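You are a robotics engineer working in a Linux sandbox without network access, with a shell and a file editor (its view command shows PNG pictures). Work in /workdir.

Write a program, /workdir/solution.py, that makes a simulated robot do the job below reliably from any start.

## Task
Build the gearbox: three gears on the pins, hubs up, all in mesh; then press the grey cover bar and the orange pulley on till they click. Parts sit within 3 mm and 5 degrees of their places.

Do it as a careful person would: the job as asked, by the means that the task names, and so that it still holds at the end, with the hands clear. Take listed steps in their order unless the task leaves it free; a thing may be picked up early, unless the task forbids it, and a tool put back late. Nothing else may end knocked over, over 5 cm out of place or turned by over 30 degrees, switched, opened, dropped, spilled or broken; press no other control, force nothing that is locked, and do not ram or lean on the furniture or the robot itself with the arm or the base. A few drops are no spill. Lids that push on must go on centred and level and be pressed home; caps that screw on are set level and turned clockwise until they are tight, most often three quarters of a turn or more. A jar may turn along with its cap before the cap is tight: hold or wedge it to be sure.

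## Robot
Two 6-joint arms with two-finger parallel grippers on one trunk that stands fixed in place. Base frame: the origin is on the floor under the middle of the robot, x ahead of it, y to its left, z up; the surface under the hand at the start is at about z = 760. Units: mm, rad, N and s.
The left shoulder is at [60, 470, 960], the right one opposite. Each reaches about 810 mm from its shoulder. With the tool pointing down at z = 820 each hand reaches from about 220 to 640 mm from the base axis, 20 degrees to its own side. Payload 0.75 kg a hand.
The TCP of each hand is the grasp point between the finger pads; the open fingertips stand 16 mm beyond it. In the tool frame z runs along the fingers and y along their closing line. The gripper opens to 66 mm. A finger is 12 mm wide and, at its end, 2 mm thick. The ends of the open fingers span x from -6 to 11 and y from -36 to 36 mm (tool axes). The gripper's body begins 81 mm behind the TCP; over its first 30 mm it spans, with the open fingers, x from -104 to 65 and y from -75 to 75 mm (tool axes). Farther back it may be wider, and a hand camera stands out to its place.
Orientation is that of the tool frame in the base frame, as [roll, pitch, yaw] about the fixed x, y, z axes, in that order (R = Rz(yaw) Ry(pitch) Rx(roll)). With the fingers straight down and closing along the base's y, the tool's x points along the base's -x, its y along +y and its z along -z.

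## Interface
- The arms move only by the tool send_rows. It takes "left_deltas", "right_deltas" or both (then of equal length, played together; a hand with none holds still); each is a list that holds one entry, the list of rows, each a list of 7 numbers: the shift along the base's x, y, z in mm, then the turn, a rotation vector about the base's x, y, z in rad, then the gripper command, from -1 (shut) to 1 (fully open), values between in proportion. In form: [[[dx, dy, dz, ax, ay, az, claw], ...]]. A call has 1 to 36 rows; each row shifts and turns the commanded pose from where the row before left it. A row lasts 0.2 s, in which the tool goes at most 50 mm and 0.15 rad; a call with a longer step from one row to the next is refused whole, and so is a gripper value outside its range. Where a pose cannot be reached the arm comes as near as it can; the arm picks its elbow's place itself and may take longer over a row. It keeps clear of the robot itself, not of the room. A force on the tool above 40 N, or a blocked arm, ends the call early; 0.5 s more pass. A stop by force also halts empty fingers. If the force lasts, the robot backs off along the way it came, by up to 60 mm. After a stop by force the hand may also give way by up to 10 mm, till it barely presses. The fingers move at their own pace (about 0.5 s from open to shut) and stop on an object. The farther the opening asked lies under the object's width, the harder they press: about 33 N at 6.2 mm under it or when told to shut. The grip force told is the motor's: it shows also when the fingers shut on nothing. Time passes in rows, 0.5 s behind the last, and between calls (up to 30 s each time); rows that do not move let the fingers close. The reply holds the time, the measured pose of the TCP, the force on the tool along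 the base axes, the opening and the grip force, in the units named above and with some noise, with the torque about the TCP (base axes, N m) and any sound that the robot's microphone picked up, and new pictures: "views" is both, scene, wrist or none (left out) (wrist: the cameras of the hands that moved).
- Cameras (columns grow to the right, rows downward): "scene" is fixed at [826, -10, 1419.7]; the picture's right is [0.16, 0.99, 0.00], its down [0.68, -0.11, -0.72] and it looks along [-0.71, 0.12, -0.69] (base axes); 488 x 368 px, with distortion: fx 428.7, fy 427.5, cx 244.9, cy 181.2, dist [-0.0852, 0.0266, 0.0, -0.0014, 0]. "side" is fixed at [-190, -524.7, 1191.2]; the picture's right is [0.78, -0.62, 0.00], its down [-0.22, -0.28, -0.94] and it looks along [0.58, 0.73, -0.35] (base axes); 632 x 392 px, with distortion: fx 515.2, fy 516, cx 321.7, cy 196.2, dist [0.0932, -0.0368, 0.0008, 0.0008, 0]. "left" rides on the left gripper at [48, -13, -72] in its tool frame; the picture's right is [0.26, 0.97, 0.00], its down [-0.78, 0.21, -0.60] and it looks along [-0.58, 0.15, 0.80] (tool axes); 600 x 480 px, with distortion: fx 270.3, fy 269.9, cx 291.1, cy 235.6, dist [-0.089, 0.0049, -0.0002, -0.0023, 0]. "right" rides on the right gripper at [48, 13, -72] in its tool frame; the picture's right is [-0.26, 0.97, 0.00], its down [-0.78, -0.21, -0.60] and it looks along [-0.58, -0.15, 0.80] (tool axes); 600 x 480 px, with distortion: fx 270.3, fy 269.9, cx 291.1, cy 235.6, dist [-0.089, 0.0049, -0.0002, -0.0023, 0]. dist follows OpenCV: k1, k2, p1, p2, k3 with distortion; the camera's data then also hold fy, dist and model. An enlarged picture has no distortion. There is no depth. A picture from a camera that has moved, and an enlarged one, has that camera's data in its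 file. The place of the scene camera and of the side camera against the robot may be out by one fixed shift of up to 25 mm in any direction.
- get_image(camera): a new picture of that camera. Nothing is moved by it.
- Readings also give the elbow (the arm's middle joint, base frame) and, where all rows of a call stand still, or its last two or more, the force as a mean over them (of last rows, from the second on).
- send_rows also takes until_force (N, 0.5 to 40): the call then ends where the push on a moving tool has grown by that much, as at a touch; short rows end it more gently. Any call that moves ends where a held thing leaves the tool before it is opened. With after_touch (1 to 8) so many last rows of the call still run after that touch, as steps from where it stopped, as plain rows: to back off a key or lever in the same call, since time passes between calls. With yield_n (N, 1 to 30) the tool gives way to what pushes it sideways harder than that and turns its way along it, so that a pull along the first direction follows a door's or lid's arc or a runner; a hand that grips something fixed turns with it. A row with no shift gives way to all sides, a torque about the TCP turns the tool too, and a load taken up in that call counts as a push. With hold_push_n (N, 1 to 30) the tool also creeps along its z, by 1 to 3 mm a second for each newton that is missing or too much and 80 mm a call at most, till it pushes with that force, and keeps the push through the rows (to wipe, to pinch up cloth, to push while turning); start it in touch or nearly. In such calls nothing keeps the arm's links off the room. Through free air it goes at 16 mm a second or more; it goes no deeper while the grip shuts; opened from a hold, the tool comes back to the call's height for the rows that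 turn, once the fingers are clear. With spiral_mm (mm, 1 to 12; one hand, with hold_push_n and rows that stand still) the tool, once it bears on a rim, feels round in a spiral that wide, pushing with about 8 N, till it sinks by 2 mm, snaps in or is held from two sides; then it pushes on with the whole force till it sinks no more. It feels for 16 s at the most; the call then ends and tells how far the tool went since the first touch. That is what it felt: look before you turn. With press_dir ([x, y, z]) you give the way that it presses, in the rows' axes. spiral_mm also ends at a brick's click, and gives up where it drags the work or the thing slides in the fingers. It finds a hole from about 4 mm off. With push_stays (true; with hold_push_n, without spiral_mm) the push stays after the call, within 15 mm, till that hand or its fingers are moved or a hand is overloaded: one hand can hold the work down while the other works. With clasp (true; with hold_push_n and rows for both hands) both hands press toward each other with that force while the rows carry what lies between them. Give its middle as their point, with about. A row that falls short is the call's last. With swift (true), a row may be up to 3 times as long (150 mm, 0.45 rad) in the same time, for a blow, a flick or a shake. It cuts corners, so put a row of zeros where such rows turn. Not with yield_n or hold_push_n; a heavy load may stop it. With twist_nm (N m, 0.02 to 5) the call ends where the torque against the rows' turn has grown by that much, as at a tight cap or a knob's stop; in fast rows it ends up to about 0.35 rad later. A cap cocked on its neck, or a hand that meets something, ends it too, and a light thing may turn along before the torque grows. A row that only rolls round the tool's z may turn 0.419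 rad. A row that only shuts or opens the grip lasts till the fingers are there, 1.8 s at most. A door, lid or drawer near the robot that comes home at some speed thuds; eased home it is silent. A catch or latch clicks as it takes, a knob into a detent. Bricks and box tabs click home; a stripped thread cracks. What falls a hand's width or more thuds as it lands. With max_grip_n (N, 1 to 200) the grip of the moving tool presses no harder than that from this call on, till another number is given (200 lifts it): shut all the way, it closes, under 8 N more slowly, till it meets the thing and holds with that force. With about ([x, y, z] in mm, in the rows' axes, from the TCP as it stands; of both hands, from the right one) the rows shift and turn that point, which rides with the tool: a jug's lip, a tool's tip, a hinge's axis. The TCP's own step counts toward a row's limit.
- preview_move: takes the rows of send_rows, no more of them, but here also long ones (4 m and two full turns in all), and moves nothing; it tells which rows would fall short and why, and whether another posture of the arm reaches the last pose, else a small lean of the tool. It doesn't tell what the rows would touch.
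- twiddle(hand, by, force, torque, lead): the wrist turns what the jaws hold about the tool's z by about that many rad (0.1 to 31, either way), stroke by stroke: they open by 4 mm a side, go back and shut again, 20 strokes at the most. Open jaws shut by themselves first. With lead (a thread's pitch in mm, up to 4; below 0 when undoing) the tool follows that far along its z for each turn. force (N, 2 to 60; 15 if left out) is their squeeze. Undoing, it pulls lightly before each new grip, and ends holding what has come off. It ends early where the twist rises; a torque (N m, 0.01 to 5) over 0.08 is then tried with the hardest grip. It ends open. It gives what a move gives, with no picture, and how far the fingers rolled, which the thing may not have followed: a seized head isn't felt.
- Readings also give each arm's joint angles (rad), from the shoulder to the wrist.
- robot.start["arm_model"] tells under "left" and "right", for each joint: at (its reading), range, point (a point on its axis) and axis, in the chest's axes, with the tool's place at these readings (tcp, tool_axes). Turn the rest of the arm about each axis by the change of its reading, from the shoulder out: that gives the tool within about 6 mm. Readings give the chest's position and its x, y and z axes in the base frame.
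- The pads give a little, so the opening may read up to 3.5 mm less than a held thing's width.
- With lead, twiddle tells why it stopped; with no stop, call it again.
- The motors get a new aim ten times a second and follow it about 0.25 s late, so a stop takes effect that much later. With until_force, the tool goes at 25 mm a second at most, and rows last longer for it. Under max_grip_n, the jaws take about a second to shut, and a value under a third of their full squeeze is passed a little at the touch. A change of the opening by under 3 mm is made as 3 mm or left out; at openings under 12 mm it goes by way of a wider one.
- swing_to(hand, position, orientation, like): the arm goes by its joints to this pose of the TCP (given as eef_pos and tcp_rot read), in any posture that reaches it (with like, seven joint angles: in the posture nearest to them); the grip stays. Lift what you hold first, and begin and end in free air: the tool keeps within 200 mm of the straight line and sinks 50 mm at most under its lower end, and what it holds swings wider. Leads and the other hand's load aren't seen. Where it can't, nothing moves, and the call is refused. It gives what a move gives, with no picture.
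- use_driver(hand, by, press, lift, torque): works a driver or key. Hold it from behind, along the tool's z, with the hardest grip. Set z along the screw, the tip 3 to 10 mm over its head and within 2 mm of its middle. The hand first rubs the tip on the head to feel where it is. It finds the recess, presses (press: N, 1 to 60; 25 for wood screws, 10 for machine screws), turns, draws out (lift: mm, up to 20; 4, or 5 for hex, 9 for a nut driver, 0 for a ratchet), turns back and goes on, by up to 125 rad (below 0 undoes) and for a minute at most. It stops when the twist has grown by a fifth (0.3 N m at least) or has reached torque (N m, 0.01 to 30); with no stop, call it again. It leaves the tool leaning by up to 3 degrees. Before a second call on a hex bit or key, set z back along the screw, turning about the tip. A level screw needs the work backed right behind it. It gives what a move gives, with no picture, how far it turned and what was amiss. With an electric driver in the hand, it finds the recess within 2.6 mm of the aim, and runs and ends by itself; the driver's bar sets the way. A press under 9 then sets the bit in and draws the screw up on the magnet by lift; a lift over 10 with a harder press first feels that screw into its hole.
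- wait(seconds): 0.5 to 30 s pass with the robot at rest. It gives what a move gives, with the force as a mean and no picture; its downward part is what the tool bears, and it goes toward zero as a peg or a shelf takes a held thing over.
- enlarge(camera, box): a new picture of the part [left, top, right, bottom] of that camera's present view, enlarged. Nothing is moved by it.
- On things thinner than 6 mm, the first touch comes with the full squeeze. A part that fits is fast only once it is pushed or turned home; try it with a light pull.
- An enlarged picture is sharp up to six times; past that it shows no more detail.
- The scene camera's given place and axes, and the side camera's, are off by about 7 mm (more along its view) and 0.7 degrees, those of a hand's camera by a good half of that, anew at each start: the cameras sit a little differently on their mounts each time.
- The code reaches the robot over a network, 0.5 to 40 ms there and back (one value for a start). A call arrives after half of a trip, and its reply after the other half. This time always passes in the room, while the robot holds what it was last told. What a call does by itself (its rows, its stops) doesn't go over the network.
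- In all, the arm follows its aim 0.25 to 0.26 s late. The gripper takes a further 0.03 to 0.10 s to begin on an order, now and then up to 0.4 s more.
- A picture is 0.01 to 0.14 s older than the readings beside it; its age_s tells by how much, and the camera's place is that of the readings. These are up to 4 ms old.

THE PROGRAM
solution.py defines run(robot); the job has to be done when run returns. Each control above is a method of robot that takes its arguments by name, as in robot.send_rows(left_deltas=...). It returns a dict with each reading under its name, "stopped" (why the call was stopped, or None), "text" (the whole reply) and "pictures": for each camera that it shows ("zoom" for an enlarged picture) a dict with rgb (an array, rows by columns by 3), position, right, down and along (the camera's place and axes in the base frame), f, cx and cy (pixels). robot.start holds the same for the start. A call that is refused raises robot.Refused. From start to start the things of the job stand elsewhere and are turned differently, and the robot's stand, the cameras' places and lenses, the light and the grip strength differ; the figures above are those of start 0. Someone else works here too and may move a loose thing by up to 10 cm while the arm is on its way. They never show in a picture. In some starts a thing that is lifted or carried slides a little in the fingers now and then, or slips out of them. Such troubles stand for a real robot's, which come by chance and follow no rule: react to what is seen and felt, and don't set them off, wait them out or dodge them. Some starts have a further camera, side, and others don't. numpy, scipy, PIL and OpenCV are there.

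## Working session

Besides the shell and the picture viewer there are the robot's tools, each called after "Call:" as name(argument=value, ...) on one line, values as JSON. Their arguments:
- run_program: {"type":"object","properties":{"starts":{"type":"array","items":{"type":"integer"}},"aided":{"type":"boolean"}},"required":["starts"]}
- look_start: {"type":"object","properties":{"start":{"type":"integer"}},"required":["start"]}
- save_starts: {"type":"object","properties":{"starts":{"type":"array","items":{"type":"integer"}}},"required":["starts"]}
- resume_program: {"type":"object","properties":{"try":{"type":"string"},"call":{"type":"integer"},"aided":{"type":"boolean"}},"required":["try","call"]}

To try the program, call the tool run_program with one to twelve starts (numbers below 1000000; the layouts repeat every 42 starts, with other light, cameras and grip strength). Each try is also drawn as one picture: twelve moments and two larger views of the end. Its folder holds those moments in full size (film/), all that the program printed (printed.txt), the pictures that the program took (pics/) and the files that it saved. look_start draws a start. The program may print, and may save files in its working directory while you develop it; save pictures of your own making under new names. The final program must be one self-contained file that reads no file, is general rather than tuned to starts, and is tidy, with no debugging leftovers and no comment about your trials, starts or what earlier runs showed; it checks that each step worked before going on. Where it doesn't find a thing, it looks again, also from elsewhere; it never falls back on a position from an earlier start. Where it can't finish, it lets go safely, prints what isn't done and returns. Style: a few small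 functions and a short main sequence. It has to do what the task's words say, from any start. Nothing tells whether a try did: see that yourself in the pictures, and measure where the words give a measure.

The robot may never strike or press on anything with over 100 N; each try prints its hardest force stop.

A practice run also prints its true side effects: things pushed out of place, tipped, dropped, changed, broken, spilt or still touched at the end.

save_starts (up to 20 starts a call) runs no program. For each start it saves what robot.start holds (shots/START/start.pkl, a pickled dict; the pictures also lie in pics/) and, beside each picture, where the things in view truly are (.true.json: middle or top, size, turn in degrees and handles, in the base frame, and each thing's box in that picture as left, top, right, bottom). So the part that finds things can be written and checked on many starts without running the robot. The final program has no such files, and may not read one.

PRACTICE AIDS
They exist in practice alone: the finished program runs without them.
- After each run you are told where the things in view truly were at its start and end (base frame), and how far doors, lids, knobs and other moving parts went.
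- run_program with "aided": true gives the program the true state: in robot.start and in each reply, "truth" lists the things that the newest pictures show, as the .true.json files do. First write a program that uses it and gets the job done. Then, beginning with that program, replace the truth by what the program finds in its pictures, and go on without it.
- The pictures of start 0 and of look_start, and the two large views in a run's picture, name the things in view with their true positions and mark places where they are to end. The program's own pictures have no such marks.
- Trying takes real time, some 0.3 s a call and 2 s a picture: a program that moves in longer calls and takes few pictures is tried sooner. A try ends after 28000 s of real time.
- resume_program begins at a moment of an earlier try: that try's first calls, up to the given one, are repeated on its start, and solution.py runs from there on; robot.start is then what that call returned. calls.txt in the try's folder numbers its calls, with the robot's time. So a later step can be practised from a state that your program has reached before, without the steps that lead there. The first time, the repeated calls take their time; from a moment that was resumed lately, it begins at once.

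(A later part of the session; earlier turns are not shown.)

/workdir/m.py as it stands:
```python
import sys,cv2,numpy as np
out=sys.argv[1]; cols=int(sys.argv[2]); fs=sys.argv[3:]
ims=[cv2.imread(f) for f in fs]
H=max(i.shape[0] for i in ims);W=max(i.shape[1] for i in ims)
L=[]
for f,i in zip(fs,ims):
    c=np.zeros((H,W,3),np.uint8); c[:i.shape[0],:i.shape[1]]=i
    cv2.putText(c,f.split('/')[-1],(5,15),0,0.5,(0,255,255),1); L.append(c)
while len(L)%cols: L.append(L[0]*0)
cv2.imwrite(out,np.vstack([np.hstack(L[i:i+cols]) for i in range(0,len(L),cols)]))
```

Call:
run_program(starts=[3000,3001,3002,3003,3004,3005,3006,3007,3008,3009], aided=false)

```text
start 3000: the program ran to its end; ended at 491 s after 294 calls; force stops 0; side effects: none; picture: runs/063_start3000/film.png
truly, at the start (base frame, mm): gearbox base middle [381.0, 8.0, 794.0], turned -87.0 degrees; white gear middle [466.0, 30.0, 768.0], turned -152.0 degrees; red gear middle [457.0, -63.0, 768.0], turned 1.0 degrees; blue gear middle [374.0, 173.0, 776.0], turned -110.0 degrees; cover bar middle [294.0, 37.0, 764.0], turned -87.0 degrees; pulley middle [408.0, -196.0, 766.0], turned -113.0 degrees; green practice board middle [545.0, 15.0, 774.0], turned -90.0 degrees; steel board holder middle [545.0, 15.0, 767.0], turned -90.0 degrees; test button middle [576.0, 188.0, 780.0], slid to -0.0 (shut 0.0, open 2.0); soldering iron middle [611.0, -106.0, 799.0], turned -90.0 degrees; yellow battery tester middle [595.0, 205.0, 774.0], turned -94.0 degrees; soldering iron rest middle [610.0, -90.0, 783.0], turned -90.0 degrees; white battery charger middle [670.0, 65.0, 777.0], turned -88.0 degrees
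truly, at the end (base frame, mm): gearbox base middle [381.0, 8.0, 794.0], turned -87.0 degrees; white gear middle [379.0, 35.0, 800.0], turned -166.0 degrees; red gear middle [381.0, 6.0, 807.0], turned -49.0 degrees; blue gear middle [383.0, -26.0, 822.0], turned -117.0 degrees; cover bar middle [381.0, 8.0, 821.0], turned -87.0 degrees; pulley middle [383.0, -26.0, 832.0], turned -92.0 degrees; empty white reel middle [485.0, -545.0, 772.0], turned -70.0 degrees; kitchen scale tare button middle [574.0, -475.0, 779.0], slid to -0.0 (shut 0.0, open 2.0); servo dial middle [603.0, 419.0, 790.0], turned to 0.0 degrees (shut 0.0, open 180.0); yellow bell button middle [602.0, 373.0, 779.0], slid to -0.0 (shut 0.0, open 2.0); motor switch middle [593.0, 469.0, 782.0], slid to 0.0 (shut 0.0, open 12.0); test button middle [576.0, 188.0, 780.0], slid to -0.0 (shut 0.0, open 2.0); top desk drawer middle [435.0, -469.0, 618.0], slid to 0.0 (shut 0.0, open 360.0); yellow battery tester middle [595.0, 205.0, 774.0], turned -94.0 degrees; mug middle [580.0, -620.0, 807.0], turned -120.0 degrees
truly, parts that move: test button slides from 0 (shut) to 2 (open) mm: -0 at the start, -0 to -0 on the way, -0 at the end; servo dial turns from 0 (shut) to 180 (open) degrees: 0 at the start, 0 to 0 on the way, 0 at the end; yellow bell button slides from 0 (shut) to 2 (open) mm: -0 at the start, -0 to -0 on the way, -0 at the end; kitchen scale tare button slides from 0 (shut) to 2 (open) mm: -0 at the start, -0 to -0 on the way, -0 at the end; top desk drawer slides from 0 (shut) to 360 (open) mm: 0 at the start, 0 to 0 on the way, 0 at the end; motor switch slides from 0 (shut) to 12 (open) mm: 0 at the start, 0 to 0 on the way, 0 at the end; board power switch slides from 0 (shut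) to 12 (open) mm: 0 at the start, 0 to 0 on the way, 0 at the end; spray head slides from 0 (shut) to 5 (open) mm: -0 at the start, -0 to -0 on the way, -0 at the end

start 3001: the program ran to its end; ended at 539 s after 298 calls; force stops 0; side effects: none; picture: runs/063_start3001/film.png
truly, at the start (base frame, mm): gearbox base middle [448.0, 22.0, 794.0], turned -101.0 degrees; white gear middle [496.0, -136.0, 768.0], turned -79.0 degrees; red gear middle [368.0, 182.0, 768.0], turned 21.0 degrees; blue gear middle [449.0, 263.0, 776.0], turned 147.0 degrees; cover bar middle [343.0, 13.0, 764.0], turned -80.0 degrees; pulley middle [384.0, -210.0, 766.0], turned -107.0 degrees; green practice board middle [595.0, 15.0, 774.0], turned -90.0 degrees; steel board holder middle [595.0, 15.0, 767.0], turned -90.0 degrees
truly, at the end (base frame, mm): gearbox base middle [448.0, 20.0, 794.0], turned -101.0 degrees; white gear middle [453.0, 48.0, 800.0], turned -86.0 degrees; red gear middle [448.0, 19.0, 807.0], turned -18.0 degrees; blue gear middle [441.0, -13.0, 822.0], turned 92.0 degrees; cover bar middle [448.0, 20.0, 821.0], turned -101.0 degrees; pulley middle [441.0, -13.0, 832.0], turned -125.0 degrees; empty white reel middle [535.0, -545.0, 772.0], turned -70.0 degrees; kitchen scale tare button middle [624.0, -475.0, 779.0], slid to -0.0 (shut 0.0, open 2.0); tester contact spring middle [621.0, 232.0, 785.0], slid to -0.0 (shut 0.0, open 2.0); servo dial middle [652.0, 420.0, 790.0], turned to 0.0 degrees (shut 0.0, open 180.0); yellow bell button middle [652.0, 373.0, 779.0], slid to -0.0 (shut 0.0, open 2.0); motor switch middle [643.0, 469.0, 782.0], slid to 0.0 (shut 0.0, open 12.0)
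truly, parts that move: tester contact spring slides from 0 (shut) to 2 (open) mm: -0 at the start, -0 to -0 on the way, -0 at the end; servo dial turns from 0 (shut) to 180 (open) degrees: 0 at the start, 0 to 0 on the way, 0 at the end; yellow bell button slides from 0 (shut) to 2 (open) mm: -0 at the start, -0 to -0 on the way, -0 at the end; motor switch slides from 0 (shut) to 12 (open) mm: 0 at the start, 0 to 0 on the way, 0 at the end; kitchen scale tare button slides from 0 (shut) to 2 (open) mm: -0 at the start, -0 to -0 on the way, -0 at the end; test button slides from 0 (shut) to 2 (open) mm: -0 at the start, -0 to -0 on the way, -0 at the end; top desk drawer slides from 0 (shut) to 360 (open) mm: 0 at the start, 0 to 0 on the way, 0 at the end; spray head slides from 0 (shut) to 5 (open) mm: -0 at the start, -0 to -0 on the way, -0 at the end

start 3002: the program ran to its end; ended at 663 s after 364 calls; force stops 0; side effects: none; picture: runs/063_start3002/film.png
truly, at the start (base frame, mm): gearbox base middle [414.0, -88.0, 794.0], turned 156.0 degrees; white gear middle [383.0, -215.0, 768.0], turned -116.0 degrees; red gear middle [467.0, 34.0, 768.0], turned 173.0 degrees; blue gear middle [361.0, 107.0, 776.0], turned -62.0 degrees; cover bar middle [478.0, 205.0, 764.0], turned 23.0 degrees; pulley middle [480.0, -187.0, 766.0], turned 179.0 degrees; green practice board middle [595.0, -35.0, 774.0], turned -90.0 degrees; steel board holder middle [595.0, -35.0, 767.0], turned -90.0 degrees
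truly, at the end (base frame, mm): gearbox base middle [414.0, -88.0, 794.0], turned 156.0 degrees; white gear middle [439.0, -99.0, 800.0], turned -137.0 degrees; red gear middle [413.0, -87.0, 807.0], turned 160.0 degrees; blue gear middle [383.0, -74.0, 822.0], turned -84.0 degrees; cover bar middle [414.0, -88.0, 821.0], turned 156.0 degrees; pulley middle [383.0, -74.0, 832.0], turned 126.0 degrees; empty white reel middle [535.0, -595.0, 772.0], turned -70.0 degrees; kitchen scale tare button middle [624.0, -525.0, 779.0], slid to -0.0 (shut 0.0, open 2.0); motor switch middle [643.0, 419.0, 782.0], slid to 0.0 (shut 0.0, open 12.0); servo dial middle [653.0, 369.0, 790.0], turned to 0.0 degrees (shut 0.0, open 180.0); board power switch middle [641.0, 457.0, 782.0], slid to 0.0 (shut 0.0, open 12.0); yellow bell button middle [652.0, 323.0, 779.0], slid to -0.0 (shut 0.0, open 2.0)
truly, parts that move: motor switch slides from 0 (shut) to 12 (open) mm: 0 at the start, 0 to 0 on the way, 0 at the end; servo dial turns from 0 (shut) to 180 (open) degrees: 0 at the start, 0 to 0 on the way, 0 at the end; board power switch slides from 0 (shut) to 12 (open) mm: 0 at the start, 0 to 0 on the way, 0 at the end; kitchen scale tare button slides from 0 (shut) to 2 (open) mm: -0 at the start, -0 to -0 on the way, -0 at the end; test button slides from 0 (shut) to 2 (open) mm: -0 at the start, -0 to -0 on the way, -0 at the end; spray head slides from 0 (shut) to 5 (open) mm: -0 at the start, -0 to -0 on the way, -0 at the end; yellow bell button slides from 0 (shut) to 2 (open) mm: -0 at the start, -0 to -0 on the way, -0 at the end; yellow propeller turns from 0 (shut) to 360 (open) degrees: -0 at the start, -0 to -0 on the way, -0 at the end

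start 3003: the program ran to its end; ended at 560 s after 319 calls; force stops 0; side effects: none; picture: runs/063_start3003/film.png
truly, at the start (base frame, mm): gearbox base middle [464.0, -15.0, 794.0], turned -86.0 degrees; white gear middle [459.0, -232.0, 768.0], turned 163.0 degrees; red gear middle [454.0, 209.0, 768.0], turned -52.0 degrees; blue gear middle [368.0, 129.0, 776.0], turned 107.0 degrees; cover bar middle [364.0, -125.0, 764.0], turned -70.0 degrees; pulley middle [552.0, -164.0, 766.0], turned -22.0 degrees; test button middle [626.0, 138.0, 780.0], slid to -0.0 (shut 0.0, open 2.0); yellow battery tester middle [645.0, 155.0, 774.0], turned -94.0 degrees; yellow bell button middle [652.0, 323.0, 779.0], slid to -0.0 (shut 0.0, open 2.0); servo dial middle [653.0, 369.0, 790.0], turned to 0.0 degrees (shut 0.0, open 180.0); green practice board middle [595.0, -35.0, 774.0], turned -90.0 degrees; steel board holder middle [595.0, -35.0, 767.0], turned -90.0 degrees; motor switch middle [643.0, 419.0, 782.0], slid to 0.0 (shut 0.0, open 12.0); soldering iron middle [661.0, -156.0, 799.0], turned -90.0 degrees; second bay contact spring middle [677.0, -4.0, 791.0], slid to -0.0 (shut 0.0, open 2.0); soldering iron rest middle [660.0, -140.0, 783.0], turned -90.0 degrees
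truly, at the end (base frame, mm): gearbox base middle [464.0, -14.0, 794.0], turned -86.0 degrees; white gear middle [462.0, 14.0, 800.0], turned 125.0 degrees; red gear middle [464.0, -15.0, 807.0], turned -94.0 degrees; blue gear middle [467.0, -48.0, 822.0], turned 33.0 degrees; cover bar middle [464.0, -14.0, 821.0], turned -86.0 degrees; pulley middle [467.0, -48.0, 832.0], turned -6.0 degrees; empty white reel middle [535.0, -595.0, 772.0], turned -70.0 degrees; motor switch middle [643.0, 419.0, 782.0], slid to 0.0 (shut 0.0, open 12.0)
truly, parts that move: test button slides from 0 (shut) to 2 (open) mm: -0 at the start, -0 to -0 on the way, -0 at the end; yellow bell button slides from 0 (shut) to 2 (open) mm: -0 at the start, -0 to -0 on the way, -0 at the end; servo dial turns from 0 (shut) to 180 (open) degrees: 0 at the start, 0 to 0 on the way, 0 at the end; motor switch slides from 0 (shut) to 12 (open) mm: 0 at the start, 0 to 0 on the way, 0 at the end; second bay contact spring slides from 0 (shut) to 2 (open) mm: -0 at the start, -0 to -0 on the way, -0 at the end; board power switch slides from 0 (shut) to 12 (open) mm: 0 at the start, 0 to 0 on the way, 0 at the end; top desk drawer slides from 0 (shut) to 360 (open) mm: 0 at the start, 0 to 0 on the way, 0 at the end; spray head slides from 0 (shut) to 5 (open) mm: -0 at the start, -0 to -0 on the way, -0 at the end

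start 3004: the program ran to its end; ended at 588 s after 320 calls; force stops 0; side effects: none; picture: runs/063_start3004/film.png
truly, at the start (base frame, mm): gearbox base middle [461.0, 28.0, 794.0], turned -86.0 degrees; white gear middle [548.0, -81.0, 768.0], turned 157.0 degrees; red gear middle [418.0, 188.0, 768.0], turned 119.0 degrees; blue gear middle [546.0, 182.0, 776.0], turned -176.0 degrees; cover bar middle [372.0, -60.0, 764.0], turned -82.0 degrees; pulley middle [535.0, 86.0, 766.0], turned -173.0 degrees; green practice board middle [595.0, 15.0, 774.0], turned -90.0 degrees; steel board holder middle [595.0, 15.0, 767.0], turned -90.0 degrees; soldering iron middle [661.0, -106.0, 799.0], turned -90.0 degrees; soldering iron rest middle [660.0, -90.0, 783.0], turned -90.0 degrees
truly, at the end (base frame, mm): gearbox base middle [461.0, 28.0, 794.0], turned -86.0 degrees; white gear middle [459.0, 56.0, 800.0], turned 151.0 degrees; red gear middle [460.0, 27.0, 807.0], turned 116.0 degrees; blue gear middle [463.0, -6.0, 822.0], turned 172.0 degrees; cover bar middle [461.0, 28.0, 821.0], turned -86.0 degrees; pulley middle [463.0, -6.0, 832.0], turned -127.0 degrees; empty white reel middle [535.0, -545.0, 772.0], turned -70.0 degrees; kitchen scale tare button middle [624.0, -475.0, 779.0], slid to -0.0 (shut 0.0, open 2.0); top desk drawer middle [485.0, -469.0, 618.0], slid to 0.0 (shut 0.0, open 360.0)
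truly, parts that move: tester contact spring slides from 0 (shut) to 2 (open) mm: -0 at the start, -0 to -0 on the way, -0 at the end; servo dial turns from 0 (shut) to 180 (open) degrees: 0 at the start, 0 to 0 on the way, 0 at the end; yellow bell button slides from 0 (shut) to 2 (open) mm: -0 at the start, -0 to -0 on the way, -0 at the end; test button slides from 0 (shut) to 2 (open) mm: -0 at the start, -0 to -0 on the way, -0 at the end; motor switch slides from 0 (shut) to 12 (open) mm: 0 at the start, 0 to 0 on the way, 0 at the end; board power switch slides from 0 (shut) to 12 (open) mm: 0 at the start, 0 to 0 on the way, 0 at the end; kitchen scale tare button slides from 0 (shut) to 2 (open) mm: -0 at the start, -0 to -0 on the way, -0 at the end; spray head slides from 0 (shut) to 5 (open) mm: -0 at the start, -0 to -0 on the way, -0 at the end

start 3005: the program ran to its end; ended at 615 s after 358 calls; force stops 0; side effects: none; picture: runs/063_start3005/film.png
truly, at the start (base frame, mm): gearbox base middle [475.0, -32.0, 794.0], turned -94.0 degrees; white gear middle [553.0, -194.0, 768.0], turned 157.0 degrees; red gear middle [497.0, 179.0, 768.0], turned 96.0 degrees; blue gear middle [360.0, 106.0, 776.0], turned -109.0 degrees; cover bar middle [344.0, -32.0, 764.0], turned -86.0 degrees; pulley middle [457.0, -200.0, 766.0], turned 126.0 degrees; empty white reel middle [535.0, -595.0, 772.0], turned -70.0 degrees; mug middle [630.0, -670.0, 807.0], turned -120.0 degrees; test button middle [626.0, 138.0, 780.0], slid to -0.0 (shut 0.0, open 2.0); lid middle [770.0, -680.0, 970.0], turned -70.0 degrees
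truly, at the end (base frame, mm): gearbox base middle [475.0, -31.0, 794.0], turned -94.0 degrees; white gear middle [477.0, -3.0, 800.0], turned -173.0 degrees; red gear middle [475.0, -32.0, 807.0], turned 53.0 degrees; blue gear middle [473.0, -65.0, 822.0], turned -138.0 degrees; cover bar middle [475.0, -31.0, 821.0], turned -94.0 degrees; pulley middle [473.0, -65.0, 832.0], turned 156.0 degrees; empty white reel middle [535.0, -595.0, 772.0], turned -70.0 degrees; motor switch middle [643.0, 419.0, 782.0], slid to 0.0 (shut 0.0, open 12.0); servo dial middle [653.0, 369.0, 790.0], turned to 0.0 degrees (shut 0.0, open 180.0); board power switch middle [641.0, 457.0, 782.0], slid to 0.0 (shut 0.0, open 12.0); yellow bell button middle [652.0, 323.0, 779.0], slid to -0.0 (shut 0.0, open 2.0); kitchen scale tare button middle [624.0, -525.0, 779.0], slid to -0.0 (shut 0.0, open 2.0)
truly, parts that move: test button slides from 0 (shut) to 2 (open) mm: -0 at the start, -0 to -0 on the way, -0 at the end; servo dial turns from 0 (shut) to 180 (open) degrees: 0 at the start, 0 to 0 on the way, 0 at the end; yellow bell button slides from 0 (shut) to 2 (open) mm: -0 at the start, -0 to -0 on the way, -0 at the end; motor switch slides from 0 (shut) to 12 (open) mm: 0 at the start, 0 to 0 on the way, 0 at the end; board power switch slides from 0 (shut) to 12 (open) mm: 0 at the start, 0 to 0 on the way, 0 at the end; spray head slides from 0 (shut) to 5 (open) mm: -0 at the start, -0 to -0 on the way, -0 at the end; tester contact spring slides from 0 (shut) to 2 (open) mm: -0 at the start, -0 to -0 on the way, -0 at the end; soldering switch slides from 0 (shut) to 12 (open) mm: 0 at the start, 0 to 0 on the way, 0 at the end

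start 3006: the program ran to its end; ended at 622 s after 324 calls; force stops 0; side effects: none; picture: runs/063_start3006/film.png
truly, at the start (base frame, mm): gearbox base middle [476.0, -32.0, 794.0], turned 118.0 degrees; white gear middle [559.0, -190.0, 768.0], turned 151.0 degrees; red gear middle [465.0, 111.0, 768.0], turned 0.0 degrees; blue gear middle [477.0, 184.0, 776.0], turned 94.0 degrees; cover bar middle [371.0, -19.0, 764.0], turned -88.0 degrees; pulley middle [478.0, -231.0, 766.0], turned 112.0 degrees; test button middle [626.0, 138.0, 780.0], slid to -0.0 (shut 0.0, open 2.0); yellow battery tester middle [645.0, 155.0, 774.0], turned -94.0 degrees; green practice board middle [595.0, -35.0, 774.0], turned -90.0 degrees; steel board holder middle [595.0, -35.0, 767.0], turned -90.0 degrees; yellow bell button middle [652.0, 323.0, 779.0], slid to -0.0 (shut 0.0, open 2.0); servo dial middle [652.0, 370.0, 790.0], turned to 0.0 degrees (shut 0.0, open 180.0); soldering iron middle [661.0, -155.0, 799.0], turned -90.0 degrees; soldering iron rest middle [660.0, -140.0, 783.0], turned -90.0 degrees; white battery charger middle [720.0, 15.0, 777.0], turned -88.0 degrees; yellow propeller middle [750.0, 270.0, 806.0], turned to -0.0 degrees (shut 0.0, open 360.0)
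truly, at the end (base frame, mm): gearbox base middle [474.0, -28.0, 794.0], turned 117.0 degrees; white gear middle [487.0, -53.0, 800.0], turned 161.0 degrees; red gear middle [474.0, -28.0, 807.0], turned -34.0 degrees; blue gear middle [459.0, 2.0, 822.0], turned 81.0 degrees; cover bar middle [474.0, -28.0, 821.0], turned 117.0 degrees; pulley middle [459.0, 2.0, 832.0], turned 99.0 degrees; empty white reel middle [535.0, -595.0, 772.0], turned -70.0 degrees; motor switch middle [643.0, 419.0, 782.0], slid to 0.0 (shut 0.0, open 12.0); servo dial middle [652.0, 370.0, 790.0], turned to 0.0 degrees (shut 0.0, open 180.0)
truly, parts that move: test button slides from 0 (shut) to 2 (open) mm: -0 at the start, -0 to -0 on the way, -0 at the end; yellow bell button slides from 0 (shut) to 2 (open) mm: -0 at the start, -0 to -0 on the way, -0 at the end; servo dial turns from 0 (shut) to 180 (open) degrees: 0 at the start, 0 to 0 on the way, 0 at the end; yellow propeller turns from 0 (shut) to 360 (open) degrees: -0 at the start, -0 to -0 on the way, -0 at the end; motor switch slides from 0 (shut) to 12 (open) mm: 0 at the start, 0 to 0 on the way, 0 at the end; spray head slides from 0 (shut) to 5 (open) mm: -0 at the start, -0 to -0 on the way, -0 at the end; second bay contact spring slides from 0 (shut) to 2 (open) mm: -0 at the start, -0 to -0 on the way, -0 at the end; first bay contact spring slides from 0 (shut) to 2 (open) mm: -0 at the start, -0 to -0 on the way, -0 at the end

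start 3007: the program ran to its end; ended at 545 s after 302 calls; force stops 0; side effects: none; picture: runs/063_start3007/film.png
truly, at the start (base frame, mm): gearbox base middle [380.0, 28.0, 794.0], turned -84.0 degrees; white gear middle [489.0, -86.0, 768.0], turned 16.0 degrees; red gear middle [427.0, 213.0, 768.0], turned 178.0 degrees; blue gear middle [313.0, 252.0, 776.0], turned -120.0 degrees; cover bar middle [353.0, -207.0, 764.0], turned 24.0 degrees; pulley middle [468.0, 44.0, 766.0], turned -159.0 degrees; green practice board middle [545.0, 15.0, 774.0], turned -90.0 degrees; soldering iron middle [611.0, -106.0, 799.0], turned -90.0 degrees; steel board holder middle [545.0, 15.0, 767.0], turned -90.0 degrees; tester contact spring middle [571.0, 232.0, 785.0], slid to -0.0 (shut 0.0, open 2.0); test button middle [576.0, 188.0, 780.0], slid to -0.0 (shut 0.0, open 2.0); soldering iron rest middle [610.0, -90.0, 783.0], turned -90.0 degrees; yellow battery tester middle [595.0, 205.0, 774.0], turned -94.0 degrees
truly, at the end (base frame, mm): gearbox base middle [379.0, 28.0, 794.0], turned -84.0 degrees; white gear middle [377.0, 55.0, 800.0], turned 33.0 degrees; red gear middle [379.0, 27.0, 807.0], turned 166.0 degrees; blue gear middle [383.0, -6.0, 822.0], turned -161.0 degrees; cover bar middle [379.0, 28.0, 821.0], turned -84.0 degrees; pulley middle [383.0, -6.0, 832.0], turned -108.0 degrees; empty white reel middle [485.0, -545.0, 772.0], turned -70.0 degrees; kitchen scale tare button middle [574.0, -475.0, 779.0], slid to -0.0 (shut 0.0, open 2.0); tester contact spring middle [571.0, 232.0, 785.0], slid to -0.0 (shut 0.0, open 2.0); servo dial middle [603.0, 419.0, 790.0], turned to 0.0 degrees (shut 0.0, open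 180.0); yellow bell button middle [602.0, 373.0, 779.0], slid to -0.0 (shut 0.0, open 2.0); motor switch middle [593.0, 469.0, 782.0], slid to 0.0 (shut 0.0, open 12.0); board power switch middle [591.0, 507.0, 782.0], slid to 0.0 (shut 0.0, open 12.0); test button middle [576.0, 188.0, 780.0], slid to -0.0 (shut 0.0, open 2.0); top desk drawer middle [435.0, -469.0, 618.0], slid to 0.0 (shut 0.0, open 360.0); yellow battery tester middle [595.0, 205.0, 774.0], turned -94.0 degrees
truly, parts that move: tester contact spring slides from 0 (shut) to 2 (open) mm: -0 at the start, -0 to -0 on the way, -0 at the end; test button slides from 0 (shut) to 2 (open) mm: -0 at the start, -0 to -0 on the way, -0 at the end; servo dial turns from 0 (shut) to 180 (open) degrees: 0 at the start, 0 to 0 on the way, 0 at the end; yellow bell button slides from 0 (shut) to 2 (open) mm: -0 at the start, -0 to -0 on the way, -0 at the end; motor switch slides from 0 (shut) to 12 (open) mm: 0 at the start, 0 to 0 on the way, 0 at the end; kitchen scale tare button slides from 0 (shut) to 2 (open) mm: -0 at the start, -0 to -0 on the way, -0 at the end; top desk drawer slides from 0 (shut) to 360 (open) mm: 0 at the start, 0 to 0 on the way, 0 at the end; spray head slides from 0 (shut) to 5 (open) mm: -0 at the start, -0 to -0 on the way, -0 at the end

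start 3008: the program ran to its end; ended at 608 s after 331 calls; force stops 0; side effects: none; picture: runs/063_start3008/film.png
truly, at the start (base frame, mm): gearbox base middle [450.0, -30.0, 794.0], turned -90.0 degrees; white gear middle [357.0, -107.0, 768.0], turned -167.0 degrees; red gear middle [497.0, 126.0, 768.0], turned 12.0 degrees; blue gear middle [382.0, 122.0, 776.0], turned -40.0 degrees; cover bar middle [471.0, 225.0, 764.0], turned 149.0 degrees; pulley middle [403.0, -232.0, 766.0], turned 22.0 degrees; green practice board middle [595.0, -35.0, 774.0], turned -90.0 degrees; steel board holder middle [595.0, -35.0, 767.0], turned -90.0 degrees; soldering iron middle [661.0, -156.0, 799.0], turned -90.0 degrees; test button middle [626.0, 138.0, 780.0], slid to -0.0 (shut 0.0, open 2.0); soldering iron rest middle [660.0, -140.0, 783.0], turned -90.0 degrees; yellow bell button middle [652.0, 323.0, 779.0], slid to -0.0 (shut 0.0, open 2.0); yellow battery tester middle [645.0, 155.0, 774.0], turned -94.0 degrees; servo dial middle [653.0, 369.0, 790.0], turned to 0.0 degrees (shut 0.0, open 180.0); motor switch middle [643.0, 419.0, 782.0], slid to 0.0 (shut 0.0, open 12.0)
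truly, at the end (base frame, mm): gearbox base middle [450.0, -29.0, 794.0], turned -90.0 degrees; white gear middle [449.0, -1.0, 800.0], turned -174.0 degrees; red gear middle [450.0, -30.0, 807.0], turned -2.0 degrees; blue gear middle [450.0, -63.0, 822.0], turned -76.0 degrees; cover bar middle [450.0, -29.0, 821.0], turned -90.0 degrees; pulley middle [450.0, -63.0, 832.0], turned 33.0 degrees; empty white reel middle [535.0, -595.0, 772.0], turned -70.0 degrees; servo dial middle [653.0, 369.0, 790.0], turned to 0.0 degrees (shut 0.0, open 180.0); yellow bell button middle [652.0, 323.0, 779.0], slid to -0.0 (shut 0.0, open 2.0)
truly, parts that move: test button slides from 0 (shut) to 2 (open) mm: -0 at the start, -0 to -0 on the way, -0 at the end; yellow bell button slides from 0 (shut) to 2 (open) mm: -0 at the start, -0 to -0 on the way, -0 at the end; servo dial turns from 0 (shut) to 180 (open) degrees: 0 at the start, 0 to 0 on the way, 0 at the end; motor switch slides from 0 (shut) to 12 (open) mm: 0 at the start, 0 to 0 on the way, 0 at the end; board power switch slides from 0 (shut) to 12 (open) mm: 0 at the start, 0 to 0 on the way, 0 at the end; spray head slides from 0 (shut) to 5 (open) mm: -0 at the start, -0 to -0 on the way, -0 at the end; soldering switch slides from 0 (shut) to 12 (open) mm: 0 at the start, 0 to 0 on the way, 0 at the end; second bay contact spring slides from 0 (shut) to 2 (open) mm: -0 at the start, -0 to -0 on the way, -0 at the end

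start 3009: the program ran to its end; ended at 693 s after 365 calls; force stops 0; side effects: none; picture: runs/063_start3009/film.png
truly, at the start (base frame, mm): gearbox base middle [425.0, 179.0, 794.0], turned 95.0 degrees; white gear middle [364.0, -59.0, 768.0], turned -15.0 degrees; red gear middle [405.0, -139.0, 768.0], turned -13.0 degrees; blue gear middle [451.0, -22.0, 776.0], turned -149.0 degrees; cover bar middle [293.0, 50.0, 764.0], turned -80.0 degrees; pulley middle [505.0, -101.0, 766.0], turned -21.0 degrees; green practice board middle [545.0, 15.0, 774.0], turned -90.0 degrees; steel board holder middle [545.0, 15.0, 767.0], turned -90.0 degrees; soldering iron middle [611.0, -106.0, 799.0], turned -90.0 degrees; soldering iron rest middle [610.0, -90.0, 783.0], turned -90.0 degrees; test button middle [576.0, 188.0, 780.0], slid to -0.0 (shut 0.0, open 2.0); yellow battery tester middle [595.0, 205.0, 774.0], turned -94.0 degrees; white battery charger middle [670.0, 65.0, 777.0], turned -88.0 degrees; yellow bell button middle [602.0, 373.0, 779.0], slid to -0.0 (shut 0.0, open 2.0)
truly, at the end (base frame, mm): gearbox base middle [425.0, 179.0, 794.0], turned 95.0 degrees; white gear middle [427.0, 151.0, 800.0], turned 39.0 degrees; red gear middle [425.0, 180.0, 807.0], turned 39.0 degrees; blue gear middle [422.0, 213.0, 822.0], turned -127.0 degrees; cover bar middle [425.0, 179.0, 821.0], turned 95.0 degrees; pulley middle [422.0, 213.0, 832.0], turned 57.0 degrees; empty white reel middle [485.0, -545.0, 772.0], turned -70.0 degrees; servo dial middle [603.0, 419.0, 790.0], turned to 0.0 degrees (shut 0.0, open 180.0); yellow bell button middle [602.0, 373.0, 779.0], slid to -0.0 (shut 0.0, open 2.0); mug middle [580.0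, -620.0, 807.0], turned -120.0 degrees; motor switch middle [593.0, 469.0, 782.0], slid to 0.0 (shut 0.0, open 12.0); kitchen scale tare button middle [574.0, -475.0, 779.0], slid to -0.0 (shut 0.0, open 2.0); board power switch middle [591.0, 507.0, 782.0], slid to 0.0 (shut 0.0, open 12.0); test button middle [576.0, 188.0, 780.0], slid to -0.0 (shut 0.0, open 2.0); yellow battery tester middle [595.0, 205.0, 774.0], turned -94.0 degrees; top desk drawer middle [435.0, -469.0, 618.0], slid to 0.0 (shut 0.0, open 360.0)
truly, parts that move: test button slides from 0 (shut) to 2 (open) mm: -0 at the start, -0 to -0 on the way, -0 at the end; yellow bell button slides from 0 (shut) to 2 (open) mm: -0 at the start, -0 to -0 on the way, -0 at the end; servo dial turns from 0 (shut) to 180 (open) degrees: 0 at the start, 0 to 0 on the way, 0 at the end; motor switch slides from 0 (shut) to 12 (open) mm: 0 at the start, 0 to 0 on the way, 0 at the end; kitchen scale tare button slides from 0 (shut) to 2 (open) mm: -0 at the start, -0 to -0 on the way, -0 at the end; top desk drawer slides from 0 (shut) to 360 (open) mm: 0 at the start, 0 to 0 on the way, 0 at the end; board power switch slides from 0 (shut) to 12 (open) mm: 0 at the start, 0 to 0 on the way, 0 at the end; yellow propeller turns from 0 (shut) to 360 (open) degrees: -0 at the start, -0 to -0 on the way, -0 at the end
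```

```bash
cd /workdir; for d in runs/063*; do echo $d printed $(wc -c < $d/printed.txt) scene: $(ls $d/pics/*_scene.png | xargs -n1 basename | cut -c1-3 | awk '$1>35' | tr '\n' ' ') hand: $(ls $d/pics/*_left.png $d/pics/*_right.png | xargs -n1 basename | cut -c1-5 | awk -F_ '$1>35'| tr '\n' ' '); done
```

```text
runs/063_start3000 printed 0 scene: 041 044 103 157 207 273 hand: 054_l 165_l
runs/063_start3001 printed 0 scene: 109 164 212 278 hand:
runs/063_start3002 printed 0 scene: 041 044 108 135 186 245 275 277 346 hand:
runs/063_start3003 printed 0 scene: 104 158 171 174 223 301 hand: 181_l 230_r
runs/063_start3004 printed 0 scene: 036 038 040 073 075 134 187 233 299 hand: 046_r
runs/063_start3005 printed 0 scene: 036 099 102 161 176 179 208 210 258 338 hand: 042_r 110_l 169_r 186_l 217_r 265_r 287_l 344_r
runs/063_start3006 printed 0 scene: 089 143 194 222 224 297 hand:
runs/063_start3007 printed 0 scene: 091 106 109 160 209 281 hand: 235_l
runs/063_start3008 printed 0 scene: 037 039 108 161 209 236 238 308 hand:
runs/063_start3009 printed 0 scene: 094 129 131 144 147 203 249 322 348 350 hand: 277_r
```

```bash
cd /workdir && f=""; for p in 3002/108 3002/135 3002/245 3002/275 3003/158 3003/171 3005/161 3005/176 3005/179 3005/208 3007/091 3007/106 3009/094 3009/129 3009/144 3009/322 3009/348 3004/040 3004/073 3006/194 3006/222 3008/209 3008/236; do cp runs/063_start${p%/*}/pics/${p#*/}_scene.png v/s${p%/*}_${p#*/}.png; f="$f v/s${p%/*}_${p#*/}.png"; done; python3 m.py v/a.png 5 $f; rm v/s3*.png; python3 -c "
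import cv2;i=cv2.imread('v/a.png');cv2.imwrite('v/a.png',cv2.resize(i,None,fx=.8,fy=.8,interpolation=cv2.INTER_AREA))"
```

```text
(no output)
```

View /workdir/v/a.png

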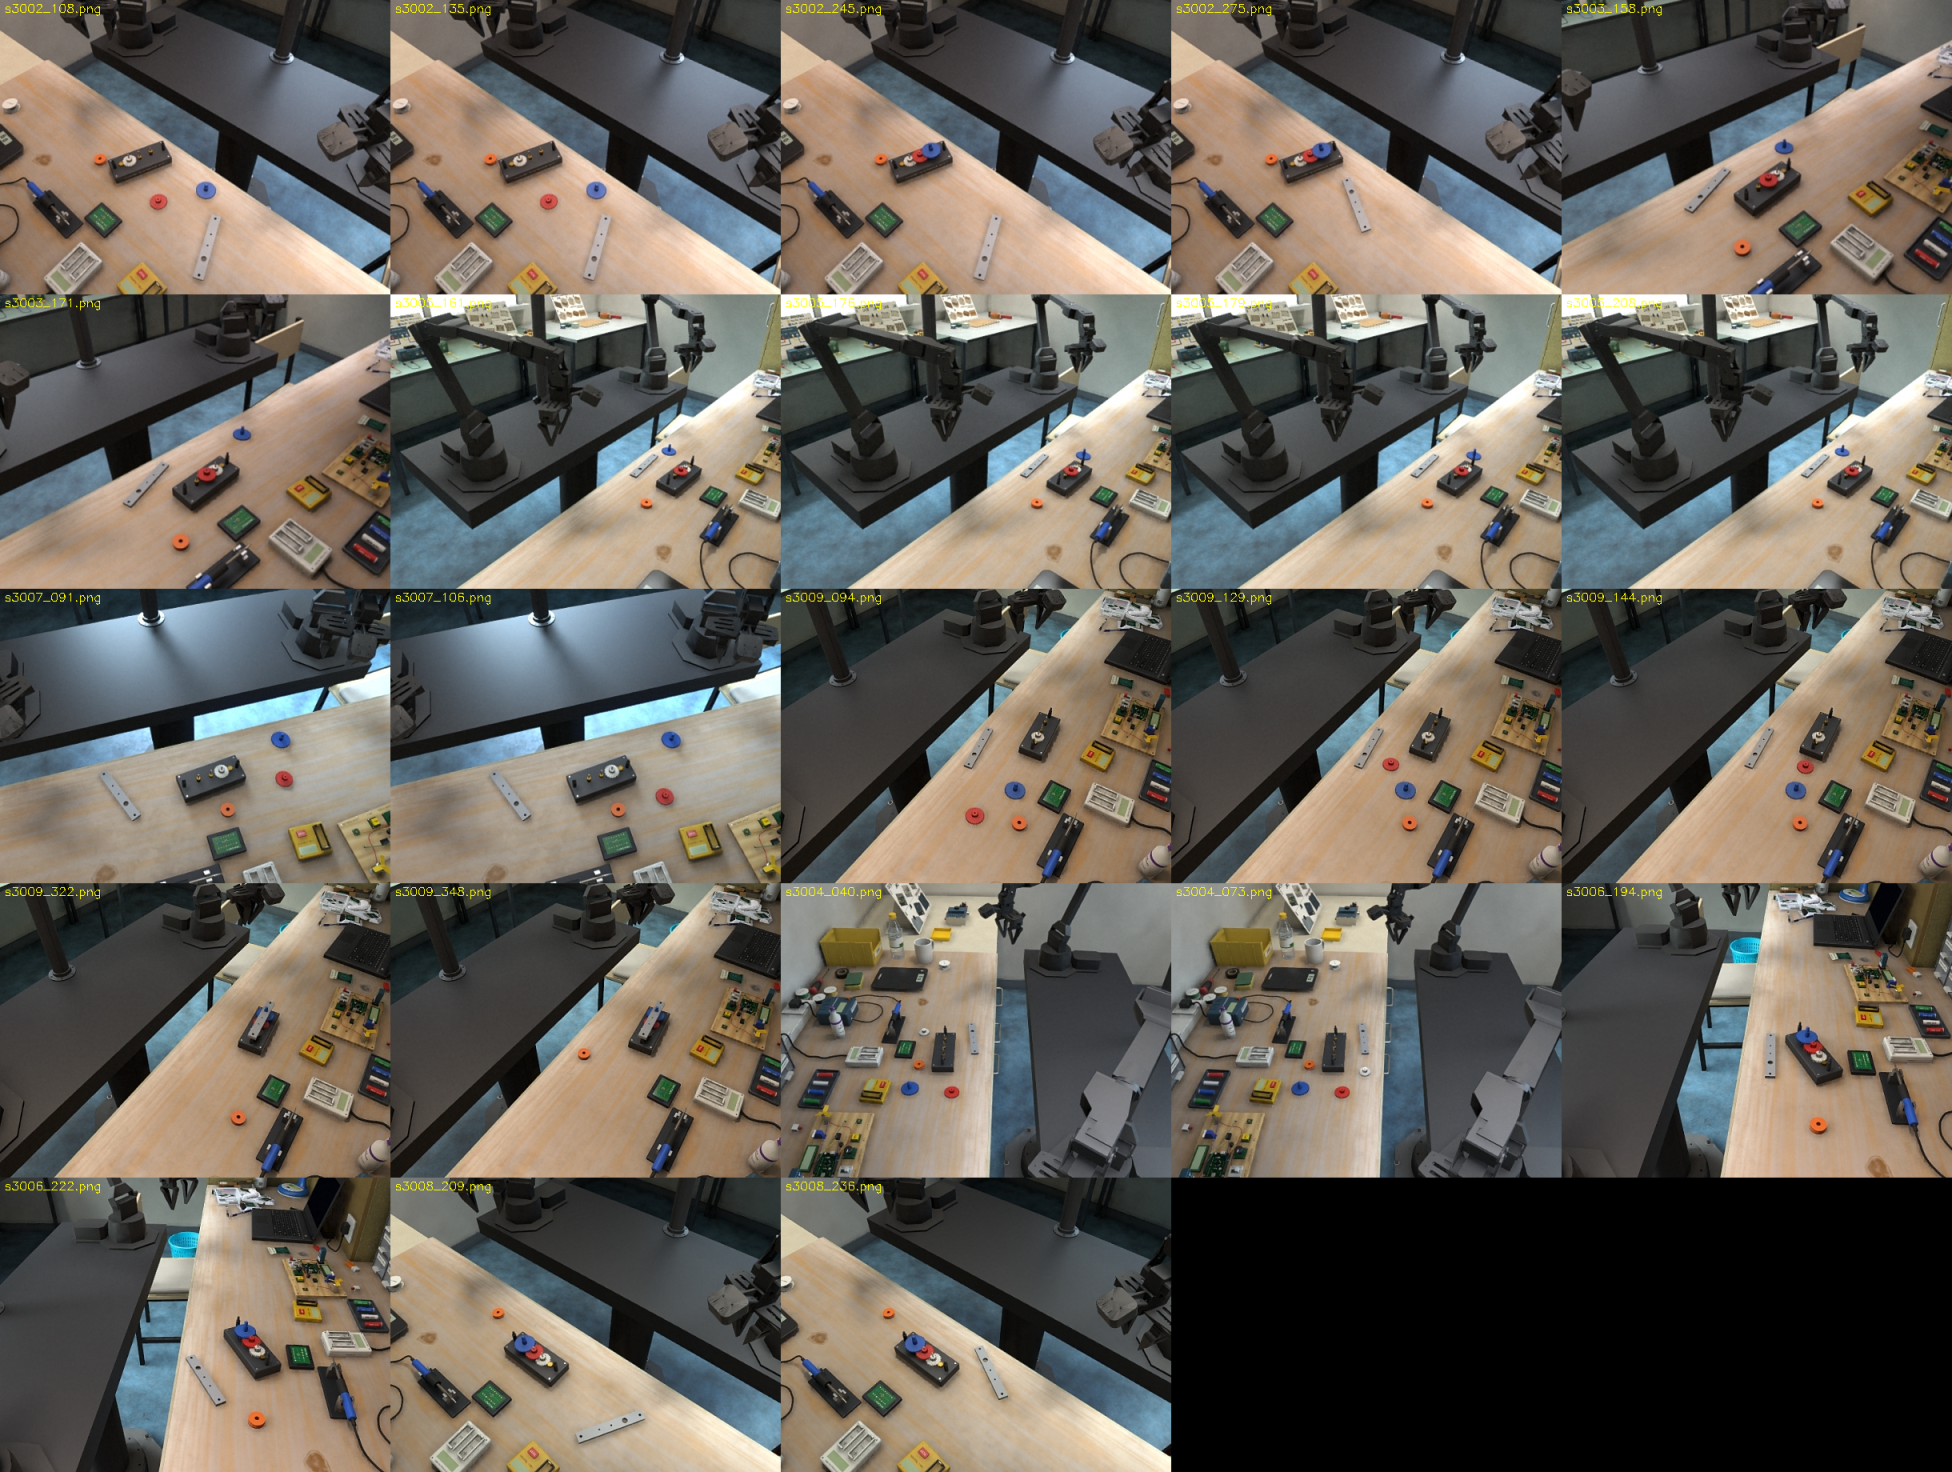

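```bash
cd /workdir && P=runs/063_start3002/pics; ls $P/*.png | xargs -n1 basename | sed 's/.png//' | awk -F_ '$1>107 && $1<150' | tr '\n' ' '; python3 m.py v/a.png 4 $(ls $P/*_zoom.png | awk -F/ '{n=$NF+0} n>114 && n<135'); python3 -c "
import cv2;i=cv2.imread('v/a.png');cv2.imwrite('v/a.png',cv2.resize(i,None,fx=.55,fy=.55,interpolation=cv2.INTER_AREA))"
```

```text
108_scene 109_zoom 110_zoom 111_zoom 112_zoom 113_zoom 117_zoom 120_zoom 123_zoom 125_zoom 128_zoom 130_zoom 133_zoom 135_scene 136_zoom 137_zoom 138_zoom 139_zoom 140_zoom 143_zoom 147_zoom 149_zoom 
```

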